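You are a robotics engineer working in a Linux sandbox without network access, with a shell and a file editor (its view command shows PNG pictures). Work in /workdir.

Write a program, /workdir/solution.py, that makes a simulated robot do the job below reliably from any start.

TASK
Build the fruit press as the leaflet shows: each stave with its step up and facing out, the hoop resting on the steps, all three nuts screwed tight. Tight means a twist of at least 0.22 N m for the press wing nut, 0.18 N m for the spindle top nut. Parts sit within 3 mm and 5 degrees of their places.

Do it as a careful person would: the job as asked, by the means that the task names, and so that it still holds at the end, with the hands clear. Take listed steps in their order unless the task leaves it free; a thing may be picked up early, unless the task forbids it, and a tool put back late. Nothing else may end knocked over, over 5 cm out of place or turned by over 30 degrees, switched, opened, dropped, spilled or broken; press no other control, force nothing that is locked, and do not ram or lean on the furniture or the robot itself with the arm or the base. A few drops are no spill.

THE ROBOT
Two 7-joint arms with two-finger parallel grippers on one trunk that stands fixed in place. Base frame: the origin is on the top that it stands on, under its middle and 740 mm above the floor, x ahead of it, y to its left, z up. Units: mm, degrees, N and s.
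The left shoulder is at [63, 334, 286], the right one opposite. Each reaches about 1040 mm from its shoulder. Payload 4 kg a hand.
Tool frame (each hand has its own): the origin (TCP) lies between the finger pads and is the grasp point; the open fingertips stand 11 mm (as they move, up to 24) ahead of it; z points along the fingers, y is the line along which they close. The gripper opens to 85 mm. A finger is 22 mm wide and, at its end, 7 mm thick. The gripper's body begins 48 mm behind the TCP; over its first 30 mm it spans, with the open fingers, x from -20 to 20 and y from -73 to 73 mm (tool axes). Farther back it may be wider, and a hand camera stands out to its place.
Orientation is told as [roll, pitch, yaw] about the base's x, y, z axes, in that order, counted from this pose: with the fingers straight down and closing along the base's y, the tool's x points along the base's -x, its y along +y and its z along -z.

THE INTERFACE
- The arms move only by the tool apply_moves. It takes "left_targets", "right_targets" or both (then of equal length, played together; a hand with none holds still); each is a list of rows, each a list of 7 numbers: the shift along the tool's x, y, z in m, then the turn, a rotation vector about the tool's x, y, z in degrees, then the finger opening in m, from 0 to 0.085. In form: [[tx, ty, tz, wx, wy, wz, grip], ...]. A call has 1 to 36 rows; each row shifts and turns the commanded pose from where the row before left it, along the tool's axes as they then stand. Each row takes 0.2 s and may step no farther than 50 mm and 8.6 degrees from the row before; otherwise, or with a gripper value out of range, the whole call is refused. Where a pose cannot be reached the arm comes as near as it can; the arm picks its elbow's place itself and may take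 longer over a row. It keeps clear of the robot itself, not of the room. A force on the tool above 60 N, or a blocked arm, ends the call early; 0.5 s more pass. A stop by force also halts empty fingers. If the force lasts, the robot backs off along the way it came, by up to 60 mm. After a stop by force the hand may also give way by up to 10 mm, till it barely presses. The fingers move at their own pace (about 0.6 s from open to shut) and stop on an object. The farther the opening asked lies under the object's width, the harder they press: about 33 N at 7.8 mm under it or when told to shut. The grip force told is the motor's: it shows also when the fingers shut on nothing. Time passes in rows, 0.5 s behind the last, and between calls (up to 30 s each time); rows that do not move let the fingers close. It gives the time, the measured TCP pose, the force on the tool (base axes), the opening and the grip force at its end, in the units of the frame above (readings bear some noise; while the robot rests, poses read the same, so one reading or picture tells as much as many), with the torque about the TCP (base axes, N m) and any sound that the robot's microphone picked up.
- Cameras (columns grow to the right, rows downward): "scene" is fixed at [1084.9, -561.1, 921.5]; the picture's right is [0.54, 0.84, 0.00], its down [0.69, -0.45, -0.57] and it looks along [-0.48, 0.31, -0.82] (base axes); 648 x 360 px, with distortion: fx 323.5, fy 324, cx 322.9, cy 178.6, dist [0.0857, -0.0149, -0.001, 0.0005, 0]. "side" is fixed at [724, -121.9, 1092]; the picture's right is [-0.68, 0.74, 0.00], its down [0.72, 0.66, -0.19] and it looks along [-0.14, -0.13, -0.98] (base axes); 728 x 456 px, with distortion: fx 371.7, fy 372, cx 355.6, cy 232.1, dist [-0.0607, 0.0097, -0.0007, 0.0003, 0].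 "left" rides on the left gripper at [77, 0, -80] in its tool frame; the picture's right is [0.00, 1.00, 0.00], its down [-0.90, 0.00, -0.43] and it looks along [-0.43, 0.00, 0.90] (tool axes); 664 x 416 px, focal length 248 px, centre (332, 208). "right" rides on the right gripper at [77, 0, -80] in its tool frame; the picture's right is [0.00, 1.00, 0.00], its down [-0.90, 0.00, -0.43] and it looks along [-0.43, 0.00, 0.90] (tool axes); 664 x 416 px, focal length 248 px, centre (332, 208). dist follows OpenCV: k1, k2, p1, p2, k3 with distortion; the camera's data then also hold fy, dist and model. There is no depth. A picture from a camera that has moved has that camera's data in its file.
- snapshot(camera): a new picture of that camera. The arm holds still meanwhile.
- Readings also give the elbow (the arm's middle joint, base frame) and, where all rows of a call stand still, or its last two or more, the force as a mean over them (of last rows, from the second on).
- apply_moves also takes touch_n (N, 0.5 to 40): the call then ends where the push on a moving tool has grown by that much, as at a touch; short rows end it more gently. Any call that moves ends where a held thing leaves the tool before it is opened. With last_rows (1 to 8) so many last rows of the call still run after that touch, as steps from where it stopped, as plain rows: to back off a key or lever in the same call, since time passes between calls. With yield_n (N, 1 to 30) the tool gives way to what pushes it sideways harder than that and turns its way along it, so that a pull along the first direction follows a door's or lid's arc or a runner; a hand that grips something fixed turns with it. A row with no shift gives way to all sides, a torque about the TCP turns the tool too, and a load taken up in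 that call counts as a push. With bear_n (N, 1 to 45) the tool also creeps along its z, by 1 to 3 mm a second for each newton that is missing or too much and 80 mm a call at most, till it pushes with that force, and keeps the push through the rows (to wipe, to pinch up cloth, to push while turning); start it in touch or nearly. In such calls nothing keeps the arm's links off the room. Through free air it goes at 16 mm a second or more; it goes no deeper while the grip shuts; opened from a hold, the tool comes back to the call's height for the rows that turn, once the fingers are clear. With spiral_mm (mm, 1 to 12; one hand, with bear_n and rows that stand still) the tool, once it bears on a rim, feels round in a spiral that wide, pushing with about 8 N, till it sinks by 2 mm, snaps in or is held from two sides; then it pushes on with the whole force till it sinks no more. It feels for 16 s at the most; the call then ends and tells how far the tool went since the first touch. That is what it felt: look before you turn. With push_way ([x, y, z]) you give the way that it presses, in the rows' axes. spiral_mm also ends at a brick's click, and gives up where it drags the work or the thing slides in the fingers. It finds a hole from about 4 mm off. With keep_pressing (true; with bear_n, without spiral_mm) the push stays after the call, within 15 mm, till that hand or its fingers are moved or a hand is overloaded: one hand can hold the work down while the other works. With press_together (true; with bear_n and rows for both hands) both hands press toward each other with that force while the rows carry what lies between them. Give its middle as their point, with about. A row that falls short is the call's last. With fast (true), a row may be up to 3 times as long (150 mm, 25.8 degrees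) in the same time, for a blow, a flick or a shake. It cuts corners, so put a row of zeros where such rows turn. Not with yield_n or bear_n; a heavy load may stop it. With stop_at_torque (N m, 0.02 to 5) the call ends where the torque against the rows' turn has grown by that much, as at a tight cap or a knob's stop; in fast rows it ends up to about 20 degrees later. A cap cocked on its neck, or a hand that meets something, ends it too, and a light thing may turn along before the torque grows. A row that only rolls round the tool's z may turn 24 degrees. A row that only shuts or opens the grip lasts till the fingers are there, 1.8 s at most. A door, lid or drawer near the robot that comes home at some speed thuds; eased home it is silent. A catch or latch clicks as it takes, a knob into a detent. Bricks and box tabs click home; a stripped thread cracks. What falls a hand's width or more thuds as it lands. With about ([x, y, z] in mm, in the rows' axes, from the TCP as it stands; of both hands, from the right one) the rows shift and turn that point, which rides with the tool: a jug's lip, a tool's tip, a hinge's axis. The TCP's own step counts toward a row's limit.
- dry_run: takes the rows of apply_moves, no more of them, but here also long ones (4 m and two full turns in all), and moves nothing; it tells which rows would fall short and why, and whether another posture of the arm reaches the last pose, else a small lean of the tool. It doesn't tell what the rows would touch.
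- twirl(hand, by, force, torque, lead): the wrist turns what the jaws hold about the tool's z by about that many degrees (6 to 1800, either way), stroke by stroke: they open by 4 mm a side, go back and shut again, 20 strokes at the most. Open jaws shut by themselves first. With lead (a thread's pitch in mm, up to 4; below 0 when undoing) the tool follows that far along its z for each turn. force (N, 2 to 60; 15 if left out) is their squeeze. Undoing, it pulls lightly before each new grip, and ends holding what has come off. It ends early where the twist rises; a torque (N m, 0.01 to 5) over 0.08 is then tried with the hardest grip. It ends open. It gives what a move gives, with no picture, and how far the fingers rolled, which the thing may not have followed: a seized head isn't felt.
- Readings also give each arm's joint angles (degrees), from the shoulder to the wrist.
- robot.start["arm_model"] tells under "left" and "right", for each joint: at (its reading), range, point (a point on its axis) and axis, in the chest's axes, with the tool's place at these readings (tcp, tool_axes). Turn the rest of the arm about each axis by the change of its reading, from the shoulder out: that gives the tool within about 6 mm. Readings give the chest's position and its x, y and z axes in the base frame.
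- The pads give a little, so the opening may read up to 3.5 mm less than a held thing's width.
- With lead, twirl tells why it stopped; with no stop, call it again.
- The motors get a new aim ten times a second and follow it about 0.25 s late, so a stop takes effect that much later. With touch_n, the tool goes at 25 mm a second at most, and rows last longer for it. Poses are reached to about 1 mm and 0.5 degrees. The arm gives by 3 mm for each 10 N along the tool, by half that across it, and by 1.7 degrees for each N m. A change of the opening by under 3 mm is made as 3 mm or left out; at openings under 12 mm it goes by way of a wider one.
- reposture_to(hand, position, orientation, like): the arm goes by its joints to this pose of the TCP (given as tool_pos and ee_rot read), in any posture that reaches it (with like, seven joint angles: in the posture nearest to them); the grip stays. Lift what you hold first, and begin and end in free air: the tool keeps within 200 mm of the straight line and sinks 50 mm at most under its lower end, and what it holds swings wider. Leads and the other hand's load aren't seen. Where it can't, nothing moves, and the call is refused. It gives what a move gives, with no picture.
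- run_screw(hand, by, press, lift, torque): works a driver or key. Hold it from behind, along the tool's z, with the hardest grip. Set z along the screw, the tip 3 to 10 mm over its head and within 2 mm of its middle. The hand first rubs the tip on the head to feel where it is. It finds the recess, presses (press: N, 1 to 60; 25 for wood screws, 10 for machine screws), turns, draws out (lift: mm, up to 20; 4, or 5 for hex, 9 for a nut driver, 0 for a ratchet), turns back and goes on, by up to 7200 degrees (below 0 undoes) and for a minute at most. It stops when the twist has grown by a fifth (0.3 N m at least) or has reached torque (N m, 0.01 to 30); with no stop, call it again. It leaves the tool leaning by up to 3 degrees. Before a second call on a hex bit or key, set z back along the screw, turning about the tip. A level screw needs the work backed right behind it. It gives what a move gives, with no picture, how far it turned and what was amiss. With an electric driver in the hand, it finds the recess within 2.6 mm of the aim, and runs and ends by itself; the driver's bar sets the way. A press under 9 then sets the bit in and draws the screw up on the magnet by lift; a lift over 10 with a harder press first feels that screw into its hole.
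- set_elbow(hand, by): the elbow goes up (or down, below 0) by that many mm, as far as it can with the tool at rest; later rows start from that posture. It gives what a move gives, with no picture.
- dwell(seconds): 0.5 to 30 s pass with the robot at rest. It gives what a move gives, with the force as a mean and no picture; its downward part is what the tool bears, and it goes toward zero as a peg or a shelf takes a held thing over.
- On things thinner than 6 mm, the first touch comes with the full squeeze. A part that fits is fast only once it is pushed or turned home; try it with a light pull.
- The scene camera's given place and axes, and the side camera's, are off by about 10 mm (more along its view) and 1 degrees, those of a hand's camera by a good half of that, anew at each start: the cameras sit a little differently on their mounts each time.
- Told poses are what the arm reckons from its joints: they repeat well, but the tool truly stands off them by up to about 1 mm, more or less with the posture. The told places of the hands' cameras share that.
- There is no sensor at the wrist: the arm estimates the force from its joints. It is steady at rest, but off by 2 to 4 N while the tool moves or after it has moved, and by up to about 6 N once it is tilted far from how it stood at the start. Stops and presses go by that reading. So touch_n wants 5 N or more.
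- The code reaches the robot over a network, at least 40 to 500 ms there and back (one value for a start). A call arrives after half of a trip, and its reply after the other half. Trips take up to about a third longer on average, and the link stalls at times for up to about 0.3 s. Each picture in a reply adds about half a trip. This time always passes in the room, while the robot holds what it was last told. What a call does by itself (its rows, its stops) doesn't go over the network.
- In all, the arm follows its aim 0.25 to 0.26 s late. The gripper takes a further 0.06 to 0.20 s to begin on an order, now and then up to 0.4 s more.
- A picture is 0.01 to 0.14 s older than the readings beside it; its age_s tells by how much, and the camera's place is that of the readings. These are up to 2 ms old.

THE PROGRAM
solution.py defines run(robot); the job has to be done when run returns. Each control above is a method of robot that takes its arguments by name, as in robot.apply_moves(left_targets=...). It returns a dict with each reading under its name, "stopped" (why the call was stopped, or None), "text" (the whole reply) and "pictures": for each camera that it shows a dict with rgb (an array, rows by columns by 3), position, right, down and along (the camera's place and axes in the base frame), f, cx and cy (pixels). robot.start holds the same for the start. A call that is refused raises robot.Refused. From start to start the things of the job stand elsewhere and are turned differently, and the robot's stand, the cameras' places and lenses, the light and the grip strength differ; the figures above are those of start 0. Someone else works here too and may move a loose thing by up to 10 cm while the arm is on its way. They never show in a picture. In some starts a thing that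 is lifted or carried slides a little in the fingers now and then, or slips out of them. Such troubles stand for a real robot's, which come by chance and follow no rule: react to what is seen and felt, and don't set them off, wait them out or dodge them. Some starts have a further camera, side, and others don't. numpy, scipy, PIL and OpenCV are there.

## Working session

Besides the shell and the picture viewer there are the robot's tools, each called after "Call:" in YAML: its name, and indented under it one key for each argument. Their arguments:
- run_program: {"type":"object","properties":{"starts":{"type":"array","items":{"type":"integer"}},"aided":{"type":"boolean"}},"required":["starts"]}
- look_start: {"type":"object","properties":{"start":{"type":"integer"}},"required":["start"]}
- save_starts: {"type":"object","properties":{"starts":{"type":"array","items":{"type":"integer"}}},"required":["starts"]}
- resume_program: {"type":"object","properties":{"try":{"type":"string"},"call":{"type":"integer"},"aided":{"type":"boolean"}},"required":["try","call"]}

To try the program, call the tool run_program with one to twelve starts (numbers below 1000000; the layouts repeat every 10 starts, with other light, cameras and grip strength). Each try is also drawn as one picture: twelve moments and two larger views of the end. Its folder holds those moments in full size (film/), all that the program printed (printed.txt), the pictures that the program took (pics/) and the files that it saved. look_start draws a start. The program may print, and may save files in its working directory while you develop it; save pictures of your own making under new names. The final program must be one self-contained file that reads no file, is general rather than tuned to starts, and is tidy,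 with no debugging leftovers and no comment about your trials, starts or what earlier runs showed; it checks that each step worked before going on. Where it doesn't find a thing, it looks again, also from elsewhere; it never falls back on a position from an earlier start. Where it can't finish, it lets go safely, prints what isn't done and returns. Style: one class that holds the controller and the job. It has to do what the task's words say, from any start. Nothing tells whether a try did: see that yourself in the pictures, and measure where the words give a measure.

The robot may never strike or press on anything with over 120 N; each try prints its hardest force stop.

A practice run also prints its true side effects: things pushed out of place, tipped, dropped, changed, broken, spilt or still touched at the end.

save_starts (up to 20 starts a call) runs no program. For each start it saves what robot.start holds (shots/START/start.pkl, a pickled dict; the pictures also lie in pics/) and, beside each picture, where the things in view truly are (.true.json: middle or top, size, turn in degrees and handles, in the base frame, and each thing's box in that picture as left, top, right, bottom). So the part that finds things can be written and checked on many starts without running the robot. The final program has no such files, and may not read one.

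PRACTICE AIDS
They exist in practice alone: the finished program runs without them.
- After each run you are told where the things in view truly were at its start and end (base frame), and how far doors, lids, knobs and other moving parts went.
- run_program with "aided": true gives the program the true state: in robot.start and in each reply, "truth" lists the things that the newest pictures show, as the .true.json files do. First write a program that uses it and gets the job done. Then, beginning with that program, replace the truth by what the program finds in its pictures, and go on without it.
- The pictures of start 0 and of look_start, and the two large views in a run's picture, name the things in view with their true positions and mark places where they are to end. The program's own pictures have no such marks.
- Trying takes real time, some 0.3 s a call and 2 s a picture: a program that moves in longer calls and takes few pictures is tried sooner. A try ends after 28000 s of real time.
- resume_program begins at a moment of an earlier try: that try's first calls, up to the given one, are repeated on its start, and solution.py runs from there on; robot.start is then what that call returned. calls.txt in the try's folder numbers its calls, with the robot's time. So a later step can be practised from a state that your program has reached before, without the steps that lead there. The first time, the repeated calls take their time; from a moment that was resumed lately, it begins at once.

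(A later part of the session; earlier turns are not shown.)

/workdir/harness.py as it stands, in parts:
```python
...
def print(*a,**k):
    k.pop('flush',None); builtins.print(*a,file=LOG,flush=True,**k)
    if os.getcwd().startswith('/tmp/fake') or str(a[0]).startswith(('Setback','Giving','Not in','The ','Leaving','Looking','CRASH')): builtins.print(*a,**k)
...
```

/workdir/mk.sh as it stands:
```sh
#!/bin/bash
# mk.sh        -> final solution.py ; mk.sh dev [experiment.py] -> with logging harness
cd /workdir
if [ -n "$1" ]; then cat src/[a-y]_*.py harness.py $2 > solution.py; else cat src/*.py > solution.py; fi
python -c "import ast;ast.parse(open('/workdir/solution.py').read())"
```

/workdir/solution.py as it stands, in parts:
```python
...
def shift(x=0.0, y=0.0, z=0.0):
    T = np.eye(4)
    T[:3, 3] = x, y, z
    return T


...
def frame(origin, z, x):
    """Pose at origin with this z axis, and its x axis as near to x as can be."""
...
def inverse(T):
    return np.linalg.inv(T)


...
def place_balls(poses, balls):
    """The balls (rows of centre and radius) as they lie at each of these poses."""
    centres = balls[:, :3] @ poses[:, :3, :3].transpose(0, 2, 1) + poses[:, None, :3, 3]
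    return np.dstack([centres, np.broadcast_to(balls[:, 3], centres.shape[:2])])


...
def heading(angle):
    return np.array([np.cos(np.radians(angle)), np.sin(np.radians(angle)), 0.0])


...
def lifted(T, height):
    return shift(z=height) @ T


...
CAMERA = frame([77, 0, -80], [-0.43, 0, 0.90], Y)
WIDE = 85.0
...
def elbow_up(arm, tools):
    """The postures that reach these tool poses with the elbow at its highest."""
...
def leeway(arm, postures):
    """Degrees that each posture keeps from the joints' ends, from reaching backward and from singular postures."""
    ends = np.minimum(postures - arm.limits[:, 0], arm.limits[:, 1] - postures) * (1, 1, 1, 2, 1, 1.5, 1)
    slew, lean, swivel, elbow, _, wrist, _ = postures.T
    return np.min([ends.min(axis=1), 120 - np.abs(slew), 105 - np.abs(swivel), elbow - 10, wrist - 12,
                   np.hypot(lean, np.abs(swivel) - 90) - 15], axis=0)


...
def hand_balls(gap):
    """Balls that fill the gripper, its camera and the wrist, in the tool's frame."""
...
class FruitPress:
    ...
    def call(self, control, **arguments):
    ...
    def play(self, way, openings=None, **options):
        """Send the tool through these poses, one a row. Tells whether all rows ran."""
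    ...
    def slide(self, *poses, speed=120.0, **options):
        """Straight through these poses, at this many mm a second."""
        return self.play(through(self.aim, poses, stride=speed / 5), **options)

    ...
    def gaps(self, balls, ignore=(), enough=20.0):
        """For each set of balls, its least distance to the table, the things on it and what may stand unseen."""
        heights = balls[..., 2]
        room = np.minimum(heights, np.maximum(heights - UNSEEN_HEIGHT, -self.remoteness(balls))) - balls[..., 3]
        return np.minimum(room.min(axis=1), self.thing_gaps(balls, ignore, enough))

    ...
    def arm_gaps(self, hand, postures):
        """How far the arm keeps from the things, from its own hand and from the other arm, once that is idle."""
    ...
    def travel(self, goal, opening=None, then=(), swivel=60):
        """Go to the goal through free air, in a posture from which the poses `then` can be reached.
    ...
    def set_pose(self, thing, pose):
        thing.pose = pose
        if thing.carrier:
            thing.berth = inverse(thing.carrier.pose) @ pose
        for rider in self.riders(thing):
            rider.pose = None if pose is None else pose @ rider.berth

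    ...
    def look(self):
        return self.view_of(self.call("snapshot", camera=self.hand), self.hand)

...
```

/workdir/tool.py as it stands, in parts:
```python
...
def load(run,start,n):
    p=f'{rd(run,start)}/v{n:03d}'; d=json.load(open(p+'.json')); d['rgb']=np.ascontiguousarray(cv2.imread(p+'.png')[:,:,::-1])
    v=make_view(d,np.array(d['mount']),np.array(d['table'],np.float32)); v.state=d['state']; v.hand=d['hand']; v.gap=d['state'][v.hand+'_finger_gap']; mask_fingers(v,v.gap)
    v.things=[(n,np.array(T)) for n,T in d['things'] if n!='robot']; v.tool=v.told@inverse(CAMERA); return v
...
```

View /tmp/a.png

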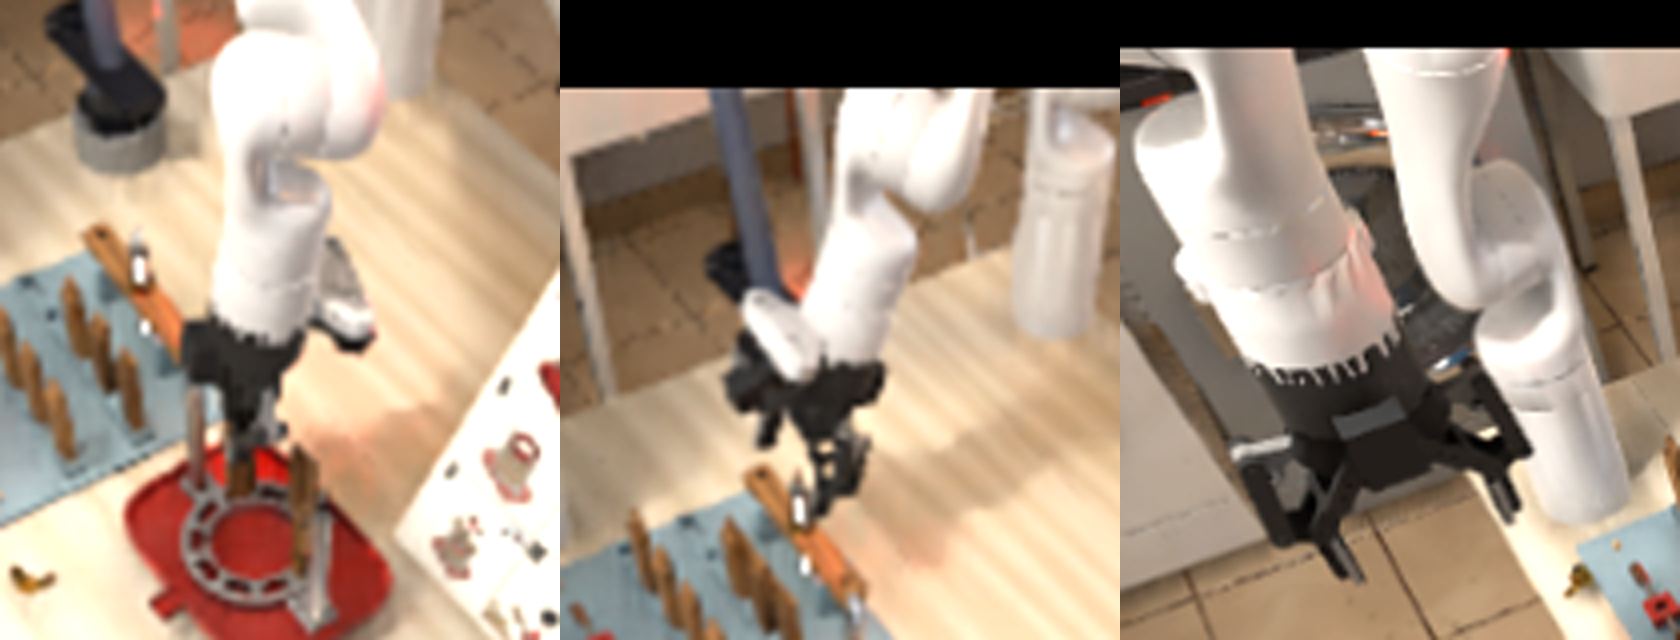

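```bash
cd /workdir && cp solution.py solution_027.py && sed -n 160,176p runs/027_start100/calls.txt && cat > exp/e30.py <<'E'
def job(d):
    m0,m1,tables,poses=pickle.load(open('/workdir/s100.pkl','rb'))
    d.mounts,d.tables=m1,tables; d.surveyed=True
    for t,T in zip(d.fixtures,poses): d.set_pose(t,T)
    d.hand='left'; d.openings['left']=1.0
    def say(): builtins.print(d.readings['text'],'\n')
    say()
    d.slide(shift(0.3,1.5,0)@d.aim); say()
    d.slide(lifted(d.aim,-28),speed=15,touch_n=7); say()
    d.call('dwell',seconds=1); say()
    d.slide(lifted(d.aim,-9),speed=10,touch_n=20); say()
    d.play([lifted(d.aim,-4)]*3); say()
    d.look()
    d.hand='right'
    for eye,pt in (((400,-380,260),(495,-170,180)),((540,-390,230),(505,-170,150))):
        best=None
        for a in range(0,360,15):
            T=frame(eye,np.subtract(pt,eye),heading(a))@inverse(CAMERA); q=elbow_up(d.arm,T[None]); s=leeway(d.arm,q)[0]
            if s>8 and d.arm_gaps('right',q)[0]>10 and d.gaps(place_balls(T[None],hand_balls(WIDE)))[0]>15 and (best is None or T[2,2]<best[2,2]): best=T
        try:
            if best is not None: d.travel(best,WIDE,(),90); d.look()
        except Exception as e: builtins.print(e)
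E
cp /tmp/s100.pkl s100.pkl; sed -i 's/    d.mounts,d.tables=m1/    d.mounts,d.tables=m1/' exp/e30.py; cat > exp/pre30.py <<'E'
E
./mk.sh dev exp/e30.py; grep -n "class Dev" -A4 solution.py | head; ls exp | tail -5; tail -15 exp/$(ls -t exp | sed -n 3p)
```

```text
160 392.4 s apply_moves
161 393.4 s apply_moves
162 393.5 s snapshot
163 402.4 s apply_moves
164 403.4 s apply_moves
165 403.4 s snapshot
166 405.9 s apply_moves
167 406.0 s snapshot
168 409.2 s apply_moves
169 410.6 s apply_moves
170 411.4 s apply_moves
171 411.4 s snapshot
172 414.8 s apply_moves
173 416.2 s apply_moves
174 417.0 s apply_moves
175 417.0 s snapshot
176 420.4 s apply_moves
2326:class Dev(FruitPress):
2327-    n = 0; nv = 0
2328-    def call(self, control, **k):
2329-        self.n += 1
2330-        if time.time()-T0>LIMIT: raise TimeoutError
e8.py
e9.py
pre30.py
s1.py
t.py
    def mid(points):
        for p,n,reach in points:
            vs=[]
            for k in range(n):
                try: vs.append(d.peek(p,reach,vs,d.things[1:]))
                except RuntimeError as e: print('SKIP',e)
    far=np.mean([t['centre'] for t in get('hoop')+get('plunger')+get('ring')],axis=0)*(1,1,0)
    B_layout=B[1,3]>0
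    mid([(place(R,(0,-40,10)),3,300),(place(B,(0,-40,30)),2,330)]+([] if B_layout else [(far,2,300)]))
    d.things.append(roof); d.slide(within_reach(d.arms['right'],(shift(z=max(0,400-d.aim[2,3]))@d.aim)[None],300,700)[0],speed=240)
    d.change_to('left'); d.call('snapshot',camera='scene')
    if B_layout or int(robot.start['left_tool_pos'][0]*10)%3==0:
        high(); d.things=[t for t in d.things if t is not roof]
        mid([(place(B,(0,-40,30)),2,330)]+([(far,2,300)] if B_layout else []))
    print('TRUTH',json.dumps(list(truth.values()))); json.dump(list(truth.values()),open('truth.json','w')); print('real',time.time()-T0)
```

```bash
cd /workdir && ls && cat mk.sh && cat exp/e30.py && diff -r src src_old10 && echo same
```

```text
__pycache__
ba.py
base.py
cov.py
cov2.py
dev.py
exp
fake.py
harness.py
harness_old.py
kin.py
lg.sh
mk.sh
mounts19.pkl
mounts_pads.pkl
mounts_true.pkl
nuts0.pkl
pics
runs
s100.pkl
shots
solution.py
solution_027.py
src
src_old1
src_old10
src_old2
src_old3
src_old4
src_old5
src_old6
src_old7
src_old8
src_old9
start0
sum22.py
t1.py
t10.py
t11.py
t12.py
t13.py
t14.py
t15.py
t16.py
t17.py
t18.py
t19.py
t2.py
t20.py
t21.py
t22.py
t23.py
t24.py
t25.py
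t26.py
t27.py
t28.py
t29.py
t3.py
t30.py
t31.py
t32.py
t33.py
t34.py
t35.py
t36.py
t37.py
t38.py
t39.py
t4.py
t40.py
t41.py
t42.py
t43.py
t44.py
t45.py
t46.py
t47.py
t48.py
t49.py
t5.py
t50.py
t51.py
t52.py
t53.py
t54.py
t55.py
t56.py
t57.py
t58.py
t59.py
t6.py
t60.py
t61.py
t62.py
t63.py
t64.py
t65.py
t66.py
t67.py
t68.py
t69.py
t7.py
t70.py
t71.py
t72.py
t73.py
t74.py
t75.py
t76.py
t77.py
t78.py
t79.py
t8.py
t80.py
t81.py
t82.py
t83.py
t84.py
t85.py
t86.py
t87.py
t88.py
t9.py
tool.py
util.py
v
worlds
#!/bin/bash
# mk.sh        -> final solution.py ; mk.sh dev [experiment.py] -> with logging harness
cd /workdir
if [ -n "$1" ]; then cat src/[a-y]_*.py harness.py $2 > solution.py; else cat src/*.py > solution.py; fi
python -c "import ast;ast.parse(open('/workdir/solution.py').read())"
def job(d):
    m0,m1,tables,poses=pickle.load(open('/workdir/s100.pkl','rb'))
    d.mounts,d.tables=m1,tables; d.surveyed=True
    for t,T in zip(d.fixtures,poses): d.set_pose(t,T)
    d.hand='left'; d.openings['left']=1.0
    def say(): builtins.print(d.readings['text'],'\n')
    say()
    d.slide(shift(0.3,1.5,0)@d.aim); say()
    d.slide(lifted(d.aim,-28),speed=15,touch_n=7); say()
    d.call('dwell',seconds=1); say()
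    d.slide(lifted(d.aim,-9),speed=10,touch_n=20); say()
    d.play([lifted(d.aim,-4)]*3); say()
    d.look()
    d.hand='right'
    for eye,pt in (((400,-380,260),(495,-170,180)),((540,-390,230),(505,-170,150))):
        best=None
        for a in range(0,360,15):
            T=frame(eye,np.subtract(pt,eye),heading(a))@inverse(CAMERA); q=elbow_up(d.arm,T[None]); s=leeway(d.arm,q)[0]
            if s>8 and d.arm_gaps('right',q)[0]>10 and d.gaps(place_balls(T[None],hand_balls(WIDE)))[0]>15 and (best is None or T[2,2]<best[2,2]): best=T
        try:
            if best is not None: d.travel(best,WIDE,(),90); d.look()
        except Exception as e: builtins.print(e)
same
```

```bash
cd /workdir && cat src/e_control.py | sed -n 1,520p
```

```text
# ---------------------------------------------------------------- the controller and the job

# A move that goes wrong raises the first of these; the second tells that no way, grip or part was found.
SETBACKS = RuntimeError, LookupError


class FruitPress:
    """Drives the robot, keeps track of where every thing lies, and builds the press.

    After a setback the part is looked for and tried again.
    """

    def __init__(self, robot):
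        self.robot = robot
        self.readings = robot.start
        self.arms = {hand: make_arm(robot.start, hand) for hand in HANDS}
        self.aims = {hand: self.tool(hand) for hand in HANDS}
        self.openings = dict.fromkeys(HANDS, WIDE)
        self.mounts = {hand: find_mount(make_view(robot.start["pictures"][hand])) for hand in HANDS}
        self.tables, self.dead_ends = {}, {hand: [] for hand in HANDS}
        self.hand, self.held, self.surveyed = "right", None, False
        self.bumps, self.heeded, self.searches = 0, 0, 0
        self.base, self.rack, self.mat, self.leaflet = self.fixtures = make_fixtures()
        self.ring = make_ring()
        self.staves = [make_stave(self.rack, berth) for berth in RACK_SLOTS]
        self.upper_parts = [make_hoop(), make_plunger(), make_beam(self.rack), make_wing_nut(-POST_X),
                            make_wing_nut(POST_X), make_bar(), make_top_nut()]
        self.parts = [self.ring, *self.staves, *self.upper_parts]
        self.stand = make_thing("robot", stand_shape(self.arms.values()))
        self.stand.pose = np.eye(4)
        self.things = [self.stand, *self.fixtures, *self.parts]

    # ------------------------------------------------------------ readings and plain moves

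    def reading(self, name, hand=None):
        return np.array(self.readings[f"{hand or self.hand}_{name}"], float)

    def tool(self, hand=None):
        roll, pitch, yaw = self.reading("ee_rot", hand)
        return shift(*self.reading("tool_pos", hand)) @ turn(Z, yaw) @ turn(Y, pitch) @ turn(X, roll) @ DOWN

    @property
    def aim(self):
        return self.aims[self.hand]

    @property
    def arm(self):
        return self.arms[self.hand]

    def call(self, control, **arguments):
        try:
            reply = getattr(self.robot, control)(**arguments)
        except self.robot.Refused as refusal:
            raise RuntimeError(f"the robot refused: {refusal}") from refusal
        if "right_tool_pos" in reply:
            self.readings = reply
            if self.held:
                self.held.pose = self.tool() @ self.held.in_hand
        return reply

    def play(self, way, openings=None, **options):
        """Send the tool through these poses, one a row. Tells whether all rows ran."""
        openings = np.broadcast_to(self.openings[self.hand] if openings is None else openings, len(way))
        start = self.aim
        steps = [inverse(A) @ B for A, B in zip([start, *way], way)]
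        rows = [[*map(float, S[:3, 3] / 1000), *map(float, rotation_vector(S)), float(opening) / 1000]
                for S, opening in zip(steps, openings)]
        for first in range(0, len(rows), 36):
            reply = self.call("apply_moves", **{f"{self.hand}_targets": rows[first:first + 36]}, **options)
            last = min(first + 36, len(rows)) - 1
            self.aims[self.hand], self.openings[self.hand] = way[last], float(openings[last])
            if reply["stopped"] or "out of reach" in reply["text"]:
                self.aims[self.hand] = tool = self.tool()
                if "on the row's line" in reply["text"]:
                    line = through(start, way, stride=0.25, angle=0.25)
                    self.aims[self.hand] = min(line, key=lambda T: sum(apart(T, tool)))
                return False
        return True

    def take_bearings(self):
        """In free air, go by where the tool truly stands: the sum of its rows drifts off that."""
        self.aims[self.hand] = self.tool()

    def slide(self, *poses, speed=120.0, **options):
        """Straight through these poses, at this many mm a second."""
        return self.play(through(self.aim, poses, stride=speed / 5), **options)

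    def rise(self, height):
        return self.slide(within_reach(self.arm, lifted(self.aim, height)[None], NEAREST, FARTHEST)[0])

    def set_fingers(self, opening):
        return self.play([self.aim], opening)

    def squeeze(self, grip):
        """Shut the fingers hard. Tells whether they hold a thing of the grip's width, or with a rough grip of any."""
        shut = self.set_fingers(0 if grip.rough else max(grip.width - 11, 0))
        if grip.rough:
            grip.width = max(float(self.reading("finger_gap")), 4)
        return shut and self.gripping(grip.width)

    def holding(self):
        return self.reading("finger_force") > 8 and self.reading("finger_gap") > 1.5

    def gripping(self, width):
        return self.holding() and -4.5 < self.reading("finger_gap") - width < 2.5

    # ------------------------------------------------------------ keeping clear

    def remoteness(self, points):
        """How far the points lie beyond the part of the table where the work is done."""
        if not self.surveyed:
            return np.full(points.shape[:-1], np.inf)
        centres = [thing.pose[:2, 3] for thing in (self.base, self.rack, self.mat)]
        return np.min([np.hypot(points[..., 0] - x, points[..., 1] - y) for x, y in centres], axis=0) - WORK_RADIUS

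    def gaps(self, balls, ignore=(), enough=20.0):
        """For each set of balls, its least distance to the table, the things on it and what may stand unseen."""
        heights = balls[..., 2]
        room = np.minimum(heights, np.maximum(heights - UNSEEN_HEIGHT, -self.remoteness(balls))) - balls[..., 3]
        return np.minimum(room.min(axis=1), self.thing_gaps(balls, ignore, enough))

    def thing_gaps(self, balls, ignore, enough):
        things = [t for t in self.things if t.pose is not None and not any(t is u for u in (self.held, *ignore))]
        return np.min([np.full(len(balls), enough), *(gaps_to(t.shape, t.pose, balls, enough) for t in things)], axis=0)

    def load_balls(self):
        """The working hand and what it holds, in the tool's frame."""
        balls = hand_balls(self.reading("finger_gap"))
        if self.held:
            balls = np.vstack([balls, place_balls(self.held.in_hand[None], outline_balls(self.held.shape))[0]])
        return balls

    def arm_gaps(self, hand, postures):
        """How far the arm keeps from the things, from its own hand and from the other arm, once that is idle."""
        def arm_and_hand(arm, postures):
            outline = np.array([(0, 0, z, 75) for z in (-40, -150, -250)] + [(60, 0, -130, 55)], float)
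            return np.hstack([arm_balls(arm, postures), place_balls(arm_chain(arm, postures)[0], outline)])

        def between(A, B):
            return np.min([np.linalg.norm(A[..., :3] - ball[:, None, :3], axis=2) - A[..., 3] - ball[:, None, 3]
                           for ball in B.transpose(1, 0, 2)], axis=(0, 2))

        other = self.arms[OTHER[hand]]
        idle = self.reading("joint angles", OTHER[hand])[None] if hand == self.hand else rest_posture(other)
        mine = arm_and_hand(self.arms[hand], postures)
        return np.min([self.gaps(mine[:, 3:18], enough=30), self.thing_gaps(mine[:, :3], [self.stand], 30),
                       between(mine[:, :9], mine[:, 18:]) - 10, between(mine, arm_and_hand(other, idle))], axis=0)

    def lowered(self, way, balls):
        """The way, made as low as the things beneath it allow, with a single climb."""
        way, ends, low = way.copy(), way[[0, -1]], np.arange(len(way))
        way[:, 2, 3] = ends[:, 2, 3].min()
        while len(low) and way[:, 2, 3].max() < ends[:, 2, 3].max() + 270:
            low = low[self.gaps(place_balls(way[low], balls), enough=24) < 22]
            way[low, 2, 3] += 12
        heights = ndimage.maximum_filter1d(way[:, 2, 3], 3)
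        heights[[0, -1]] = np.maximum(heights[[0, -1]], ends[:, 2, 3])
        way[:, 2, 3] = np.minimum(np.maximum.accumulate(heights), np.maximum.accumulate(heights[::-1])[::-1])
        return np.array([*through(ends[0], way), ends[1]])

    def ways_to(self, goal, balls):
        """Ways to the goal, clear or not: straight, ever higher and bowed aside, then out and in along the fingers.

        A load is first of all carried low and well within the table, so that it does not get far if it falls.
        """
        def hazard(way):
            points = (way @ self.held.in_hand)[:, :3, 3]
            return (points[:, 2] + 4 * np.maximum(outside(top, points) + 80, 0)).sum()

        start = self.aim
        for long_way in (False, True):
            if self.held:
                top = self.outline([self.stand, *self.fixtures], 0)
                yield from sorted((self.lowered(bowed(start, goal, aside, stride=30, long_way=long_way), balls)
                                   for aside in (0, 80, -80)), key=hazard)
            yield blend(start, goal, long_way=long_way)
        for aside, rise, long_way in product((0, 120, -120), (0, 45, 90, 140, 200, 270), (False, True)):
            A, B = (lifted(T, max(start[2, 3], goal[2, 3]) + rise - T[2, 3]) for T in (start, goal))
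            yield np.concatenate([blend(start, A), bowed(A, B, aside, long_way=long_way)[1:], blend(B, goal)])
        for height, long_way in product((0, 250, 380), (False, True)):
            out, into = (T @ shift(z=-110) for T in (start, goal))
            A, B = (lifted(T, max(height - T[2, 3], 0)) for T in (out, into))
            yield np.concatenate([through(start, [out, A]), blend(A, B, long_way=long_way), through(B, [into, goal])])

    def find_route(self, goal, then=(), swivel=np.inf, flare=0.2):
        """A clear way of rows to the goal and on through `then`, that ends with the elbow swivelled no farther.

        The room that the hand needs grows by `flare` for each mm that it is from the ends of the way.
        """
        def clear(way):
            poses = through(start, way, stride=14, angle=4)
            away = (np.linalg.norm(poses[:, None, :2, 3] - ends[:, :2, 3], axis=2)
                    + 60 * np.linalg.norm(poses[:, None, :3, :3] - ends[:, :3, :3], axis=(2, 3)))
            return (self.gaps(place_balls(poses, balls)) >= np.minimum(margins + flare * away, 14).min(axis=1)).all()

        arm, start, balls, posture = self.arm, self.aim, self.load_balls(), self.reading("joint angles")
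        ends = np.array([start, goal])
        spans = np.linalg.norm(stretch(arm, ends), axis=1)
        margins = np.clip(self.gaps(place_balls(ends, balls)) - 1.5, (-np.inf, -1), 8)
        least_leeway = min(4, leeway(arm, posture[None])[0] - 1)
        least_gap = min(8, self.arm_gaps(self.hand, posture[None])[0] - 6)
        for way in self.ways_to(goal, balls):
            way = within_reach(arm, way, min(NEAREST + 15, *spans), max(FARTHEST - 15, *spans))
            way = through(start, [*way[:-1], goal], stride=48, angle=8.4)
            postures = track(arm, posture, [*way, *through(goal, [goal, *then])])
            if (leeway(arm, postures).min() > least_leeway and abs(postures[-1, 2]) < swivel
                    and self.arm_gaps(self.hand, postures).min() > least_gap and clear(way)):
                return way
        return None

    def swing_to(self, posture):
        """Go by the joints to this posture, if that way is clear."""
        postures = np.linspace(self.reading("joint angles"), posture, 40)
        tools = arm_chain(self.arm, postures)[0]
        if (leeway(self.arm, postures[-1:])[0] < 5 or self.arm_gaps(self.hand, postures).min() < 8
                or self.gaps(place_balls(tools, self.load_balls()), enough=30).min() < 25):
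            return False
        goal = tools[-1]
        angles = Rotation.from_matrix((goal @ DOWN)[:3, :3]).as_euler("ZYX", degrees=True)[::-1]
        try:
            reply = self.call("reposture_to", hand=self.hand, position=goal[:3, 3].tolist(),
                              orientation=angles.tolist(), like=posture.tolist())
        except RuntimeError:
            return False
        self.check_arrival(not reply["stopped"])
        return True

    def raised(self, pose, height):
        """The pose, raised to this height at least and well within the arm's reach."""
        return within_reach(self.arm, lifted(pose, max(0, height - pose[2, 3]))[None], 300, 690)[0]

    def check_arrival(self, arrived):
        self.take_bearings()
        if not arrived:
            reason = self.readings["stopped"] or "out of reach"
            self.bumps += "force" in reason or "blocked" in reason
            raise RuntimeError(f"the hand was stopped on its way ({reason})")

    def run_route(self, way):
        """Follow a way through free air; slowly, once the hand has met something there."""
        self.check_arrival(self.play(through(self.aim, way, stride=16, angle=3) if self.bumps else way))

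    def withdraw(self, height=None):
        """Raise the hand to this height, or else take it to its rest, as far as there is a clear way."""
        if height or not self.swing_to(rest_posture(self.arm)[0]):
            way = self.find_route(self.raised(self.aim, height) if height else rest_pose(self.arm))
            if way is not None:
                self.run_route(way)

    def travel(self, goal, opening=None, then=(), swivel=60):
        """Go to the goal through free air, in a posture from which the poses `then` can be reached.

        The elbow is to end swivelled no farther than that. Where there is no such way, the hand starts from higher up.
        """
        def swing_above_goal(height, ahead):
            last, *back = [*then[::-1], goal, self.raised(shift(ahead) @ goal, height)]
            return self.swing_to(track(self.arm, elbow_up(self.arm, last[None])[0], through(last, back))[-1])

        self.take_bearings()
        if opening is not None and opening < self.openings[self.hand]:
            self.set_fingers(opening)
        way = self.find_route(goal, then, swivel)
        for height, ahead, allowed in ((150, 0, 35), (250, 100, 45), (340, 200, 60), (420, 0, 90), (None, 150, 60),
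                                       (None, 0, 90)):
            if way is None:
                if not any(swing_above_goal(h, ahead) for h in (180, 260, 340, 420)):
                    self.withdraw(height)
                way = self.find_route(goal, then, max(swivel, allowed), 0.2 if allowed < 60 else 0.12)
        if way is None:
            raise LookupError("found no clear way for the hand")
        self.run_route(way)
        if opening is not None and opening > self.openings[self.hand]:
            self.set_fingers(opening)

    def change_to(self, hand):
        """Put the working hand out of the way and go on with this one."""
        if hand != self.hand:
            self.travel(rest_pose(self.arm))
            self.swing_to(rest_posture(self.arm)[0])
            self.hand = hand

    # ------------------------------------------------------------ keeping track of the things

    def riders(self, thing):
        return [rider for rider in self.parts if rider.carrier is thing]

    def loaded(self, thing):
        """The shape of the thing and all that rides on it."""
        riders = [moved(rider.shape, rider.berth) for rider in self.riders(thing)]
        return join(thing.shape, *riders) if riders else thing.shape

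    def set_pose(self, thing, pose):
        thing.pose = pose
        if thing.carrier:
            thing.berth = inverse(thing.carrier.pose) @ pose
        for rider in self.riders(thing):
            rider.pose = None if pose is None else pose @ rider.berth

    def known(self, thing):
        """All else whose place is known."""
        return [t for t in self.things if t.pose is not None and t is not thing and t.carrier is not thing]

    def others(self, thing):
        return [(t.shape, t.pose) for t in self.known(thing)]

    def outline(self, things, margin):
        """Points that ring these things at this distance, seen from above."""
        points = np.vstack([corners(thing.shape, thing.pose)[:, :2] for thing in things])
        return (points[ConvexHull(points).vertices, None] + circle(margin, 8)).reshape(-1, 2)

    def settle(self, part, pose):
        """The pose, made level and set on what lies beneath where it very nearly is so, and not below the ground."""
        middle, axis = middle_of(part, pose), max((*pose[:3, :3].T, *-pose[:3, :3].T), key=lambda axis: axis[2])
        if angle_between(axis, Z) < 2.5:
            pose = about(middle, turn(swing(axis, Z))) @ pose
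        points = corners(part.shape, pose)
        foot = points[:, 2].min()
        on_mat = any(outside(corners(mat.shape, mat.pose), middle) < -part.radius for mat in (self.rack, self.mat))
        ground = MAT_TOP * on_mat
        for z in (ground, MAT_TOP, BLOCK_TOP, PAN_FLOOR):
            feet = np.array([[(x, y, z, 0) for x, y, height in points if height < foot + 1]])
            if foot < ground or abs(foot - z) < 2.5 and abs(self.gaps(feet, self.parts)[0]) < 0.3:
                return lifted(pose, z - foot)
        return pose

    def refit(self, thing, views, spread, reaches=(5, 3, 2, 1.5), axes=None, least=SEEN):
        """Bring the thing's pose in line with these views. Tells whether they show it there."""
        result = fit(self.loaded(thing), thing.pose, views, spread, reaches, self.others(thing), axes)
        if result.share > least:
            self.set_pose(thing, result.pose)
        return result.share > least

    # ------------------------------------------------------------ looking and finding

    def view_of(self, reply, hand):
        view = make_view(reply["pictures"][hand], self.mounts[hand], self.tables.get(hand))
        mask_fingers(view, self.reading("finger_gap", hand))
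        return view

    def look(self):
        return self.view_of(self.call("snapshot", camera=self.hand), self.hand)

    def viewpoints(self, hand, point, eyes, views):
        """Tool poses that put the hand's camera at these eyes, each with its merit, the best first."""
        arm = self.arms[hand]
        tools = np.array([frame(eye, point - eye, heading(a)) for eye in eyes for a in range(0, 360, 30)])
        tools = tools @ turn(X, -6) @ inverse(CAMERA)
        spans = np.linalg.norm(stretch(arm, tools), axis=1)
        tools = tools[(tools[:, 2, 2] < -0.45) & (spans > NEAREST + 10) & (spans < FARTHEST)]
        if not len(tools):
            return []
        postures = elbow_up(arm, tools)
        sides = unit((tools @ CAMERA)[:, :3, 3] - point)
        merit = 40 * sides[:, 2] - 0.06 * np.abs(postures - self.reading("joint angles", hand)).sum(axis=1)
        for view in views:
            merit -= 130 * np.maximum(0.68 - np.linalg.norm(sides - unit(view.pose[:3, 3] - point), axis=1), 0)
        clear = ((leeway(arm, postures) > 12) & (self.arm_gaps(hand, postures) > 20)
                 & (self.gaps(place_balls(tools, hand_balls(WIDE)), enough=30) > 25))
        return [Record(hand=hand, pose=tools[i], merit=merit[i] - (0 if hand == self.hand else 25))
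                for i in sorted(np.nonzero(clear)[0], key=lambda i: -merit[i])[:3]]

    def peek(self, thing, point, reach, views=()):
        """Look at this point of the thing from about this far, and from another side than these views did."""
        sides = np.array([turn(heading(a), slant)[:3, 2] for a in range(0, 360, 30) for slant in (8, 22, 36, 50)])
        for view in views:
            sides = sides[sides @ unit(view.pose[:3, 3] - point) < 0.98]
        for eyes in (point + factor * reach * sides for factor in (1, 1.3, 1.7, 2.2)):
            for s, T in self.others(thing):
                free = [not hidden(s, T, eye, point[None])[0] for eye in eyes]
                eyes = eyes[free] if sum(free) > 3 else eyes
            places = [place for hand in HANDS for place in self.viewpoints(hand, point, eyes, views)]
            for place in sorted(places, key=lambda place: -place.merit):
                try:
                    self.change_to(place.hand)
                    self.travel(place.pose, WIDE)
                    return self.look()
                except LookupError as setback:
                    print(f"Looking from elsewhere: {setback}.")
        raise LookupError("found no place to look from")

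    def two_views(self, thing, point, reach):
        first = self.peek(thing, point, reach)
        return [first, self.peek(thing, point, reach, [first])]

    def overview(self, hand, count=6, slew=0.0):
        """Pictures of the table from high above."""
        self.change_to(hand)
        self.withdraw(400)
        views = []
        for pose in overview_poses(self.arm, slew)[:count]:
            try:
                self.travel(pose, None if self.held else WIDE)
                views.append(self.look())
            except LookupError as setback:
                print(f"Leaving out a picture: {setback}.")
        return views

    def find_fixtures(self, views, least=FOUND):
        """Find the base, the rack, the mat and the leaflet. Each stays where it was, unless it is clearly elsewhere."""
        stays = [(thing, thing.pose, 0.0 if thing.pose is None else
                  fit(self.loaded(thing), thing.pose, views, (2, 2, 0, 0, 0, 1), (3, 2, 1.5)).share)
                 for thing in self.fixtures]
        stays = [(thing, pose, share) for thing, pose, share in stays if share < FOUND]
        for thing, _, _ in stays:
            self.set_pose(thing, None)
        for thing, pose, share in stays:
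            area = circle(650, x=500) if self.base.pose is None else self.outline([self.base], 450)
            known = [t for t in self.known(thing) if t is not self.held]
            fits = [match(thing, self.loaded(thing), point, thing.rests, views, self.others(thing))
                    for point in sightings(thing, views, area, thing.middle[2:], known)[:3]]
            fits = [result for result in fits if result.share > max(least, share + 0.1)
                    and (pose is None or distance(middle_of(thing, result.pose), middle_of(thing, pose)) < 160)]
            self.set_pose(thing, likeliest(fits).pose if fits else pose)

    def sightings_of(self, part, views, area, heights):
        """Where the part's colour shows in this area: only on the table, near the work and within reach."""
        top, shoulders = self.outline([self.stand, *self.fixtures], 130), [arm.points[1] for arm in self.arms.values()]
        return [point for point in sightings(part, views, top if area is None else area, heights, self.known(part))
                if outside(top, point) < 0 and self.remoteness(point) < -60
                and any(distance(point, s) < ARM_LENGTH and point[0] > s[0] - 120 for s in shoulders)]

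    def find_parts(self, views, wanted=None):
        """Get leads to all the parts that lie loose within reach. For the wanted one, weigh every sighting."""
        loose = [part for part in self.parts if not part.carrier and part is not self.held]
        for part in loose:
            part.pose, part.sure = None, False
        for part in loose:
            fits = []
            for point in self.sightings_of(part, views, None, heights_of(part))[:12]:
                fits.append(match(part, part.shape, point, part.rests, views, self.others(part)))
                if fits[-1].share > CLEAR and part is not wanted:
                    break
            fits.sort(key=lambda result: 2 / np.sqrt(result.count + 1) - result.share)
            part.leads = [self.settle(part, result.pose) for result in fits[:4]]
            part.pose = part.leads[0] if fits and fits[0].share > FOUND else None

    def calibrate(self, views):
        """Settle how each hand's camera sits and what the table looks like to it, and find the fixtures."""
        def remount(hand, mount):
            self.mounts[hand] = mount
            for view in views[hand]:
                view.pose, view.table = view.told @ mount, self.tables[hand]

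        for hand in HANDS:
            self.tables[hand] = table_shade(views[hand])
            remount(hand, middle_pose([self.mounts[hand], *map(find_mount, views[hand])]))
        self.find_fixtures(views["right"] + views["left"])
        landmarks = [thing for thing in (self.base, self.rack) if thing.pose is not None]
        for hand in HANDS * 2 if landmarks else ():
            for thing in landmarks:
                self.refit(thing, views["right"] + views["left"], (3, 3, 0, 0, 0, 1), (3, 2, 1.5))
            scene = join(*[moved(self.loaded(thing), thing.pose) for thing in landmarks])
            remount(hand, trim_mount(self.mounts[hand], views[hand], scene))

    def first_survey(self):
        """Raise both hands, look over the table with each, and find all the things."""
        views = {hand: [self.view_of(self.robot.start, hand)] for hand in HANDS}
        for self.hand in HANDS[::-1]:
            self.travel(self.raised(self.aim, 400))
        for hand, count in (("left", 4), ("right", 6)):
            views[hand] += self.overview(hand, count)
        self.calibrate(views)
        views = views["right"] + views["left"]
        for slew, least in ((15, FOUND), (-15, SEEN), (None, None)):
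            missing = [thing.name for thing in self.fixtures if thing.pose is None]
            if not missing:
                self.surveyed = True
                return self.find_parts(views)
            if slew:
                views = self.overview("left", 5, slew) + self.overview("right", 5, slew) or views
                self.find_fixtures(views, least)
        raise LookupError(f"cannot find the {' and the '.join(missing)}")

    def survey(self, wanted=None, thorough=False):
        """Look over the table again; to be thorough, with both hands and also from closer by."""
        views = self.overview(self.hand, slew=15 * thorough)
        if thorough:
            views += self.overview(OTHER[self.hand])
        if not views:
            raise LookupError("got no picture of the table")
        self.find_fixtures(views)
        for thing in (self.rack, self.base, self.mat) if thorough else ():
            views += self.two_views(thing, middle_of(thing), 300)
        self.find_parts(views, wanted)

    def recognise(self, part, lead, views):
        """The part's best fit in these close views: at the lead, or else where its colour shows round there."""
        def best_match(point, *fits):
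            for turns in (part.rests, part.tumbles):
                near = match(part, part.shape, point, turns, views, others)
                tipped = [turn(heading(a), lean) @ shift(*-near.pose[:3, 3]) @ near.pose
                          for a in range(0, 360, 45) for lean in (5, 11)]
                fits += near, match(part, part.shape, middle_of(part, near.pose), tipped, views, others)
                if likeliest(fits).share > CLEAR and part.girth > 20:
                    break
            return likeliest(fits)

        def in_seat(result):
            return distance(result.pose[:3, 3], (self.base.pose @ part.seat)[:3, 3]) < 9

        point, others = middle_of(part, lead), self.others(part)
        at_lead = fit(part.shape, lead, views, (3, 3, 2, 5, 5, 5), others=others)
        best = best_match(point, at_lead if in_seat(at_lead) else weighed(part, at_lead, views, others))
        if in_seat(best) and best.share > FOUND:
            best.share = max(best.share, CLEAR)
        if best.share < CLEAR:
            points = self.sightings_of(part, views, circle(130, 24, *point[:2]), [*heights_of(part), 40])
            best = likeliest([best, *map(best_match, points[:2])])
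        return best

    def examine(self, part, lead, again=True):
        """Look closely for the part at or near the lead. Tells whether it is there."""
        part.carrier, part.pose, point = None, lead, middle_of(part, lead)
        part.views = self.two_views(part, point, min(115 + np.ptp(corners(part.shape), axis=0).max(), 260))
        best = self.recognise(part, lead, part.views)
        astray = distance(middle_of(part, best.pose), point)
        if again and best.share > SEEN and astray > 25:
            return self.examine(part, self.settle(part, best.pose), False)
```

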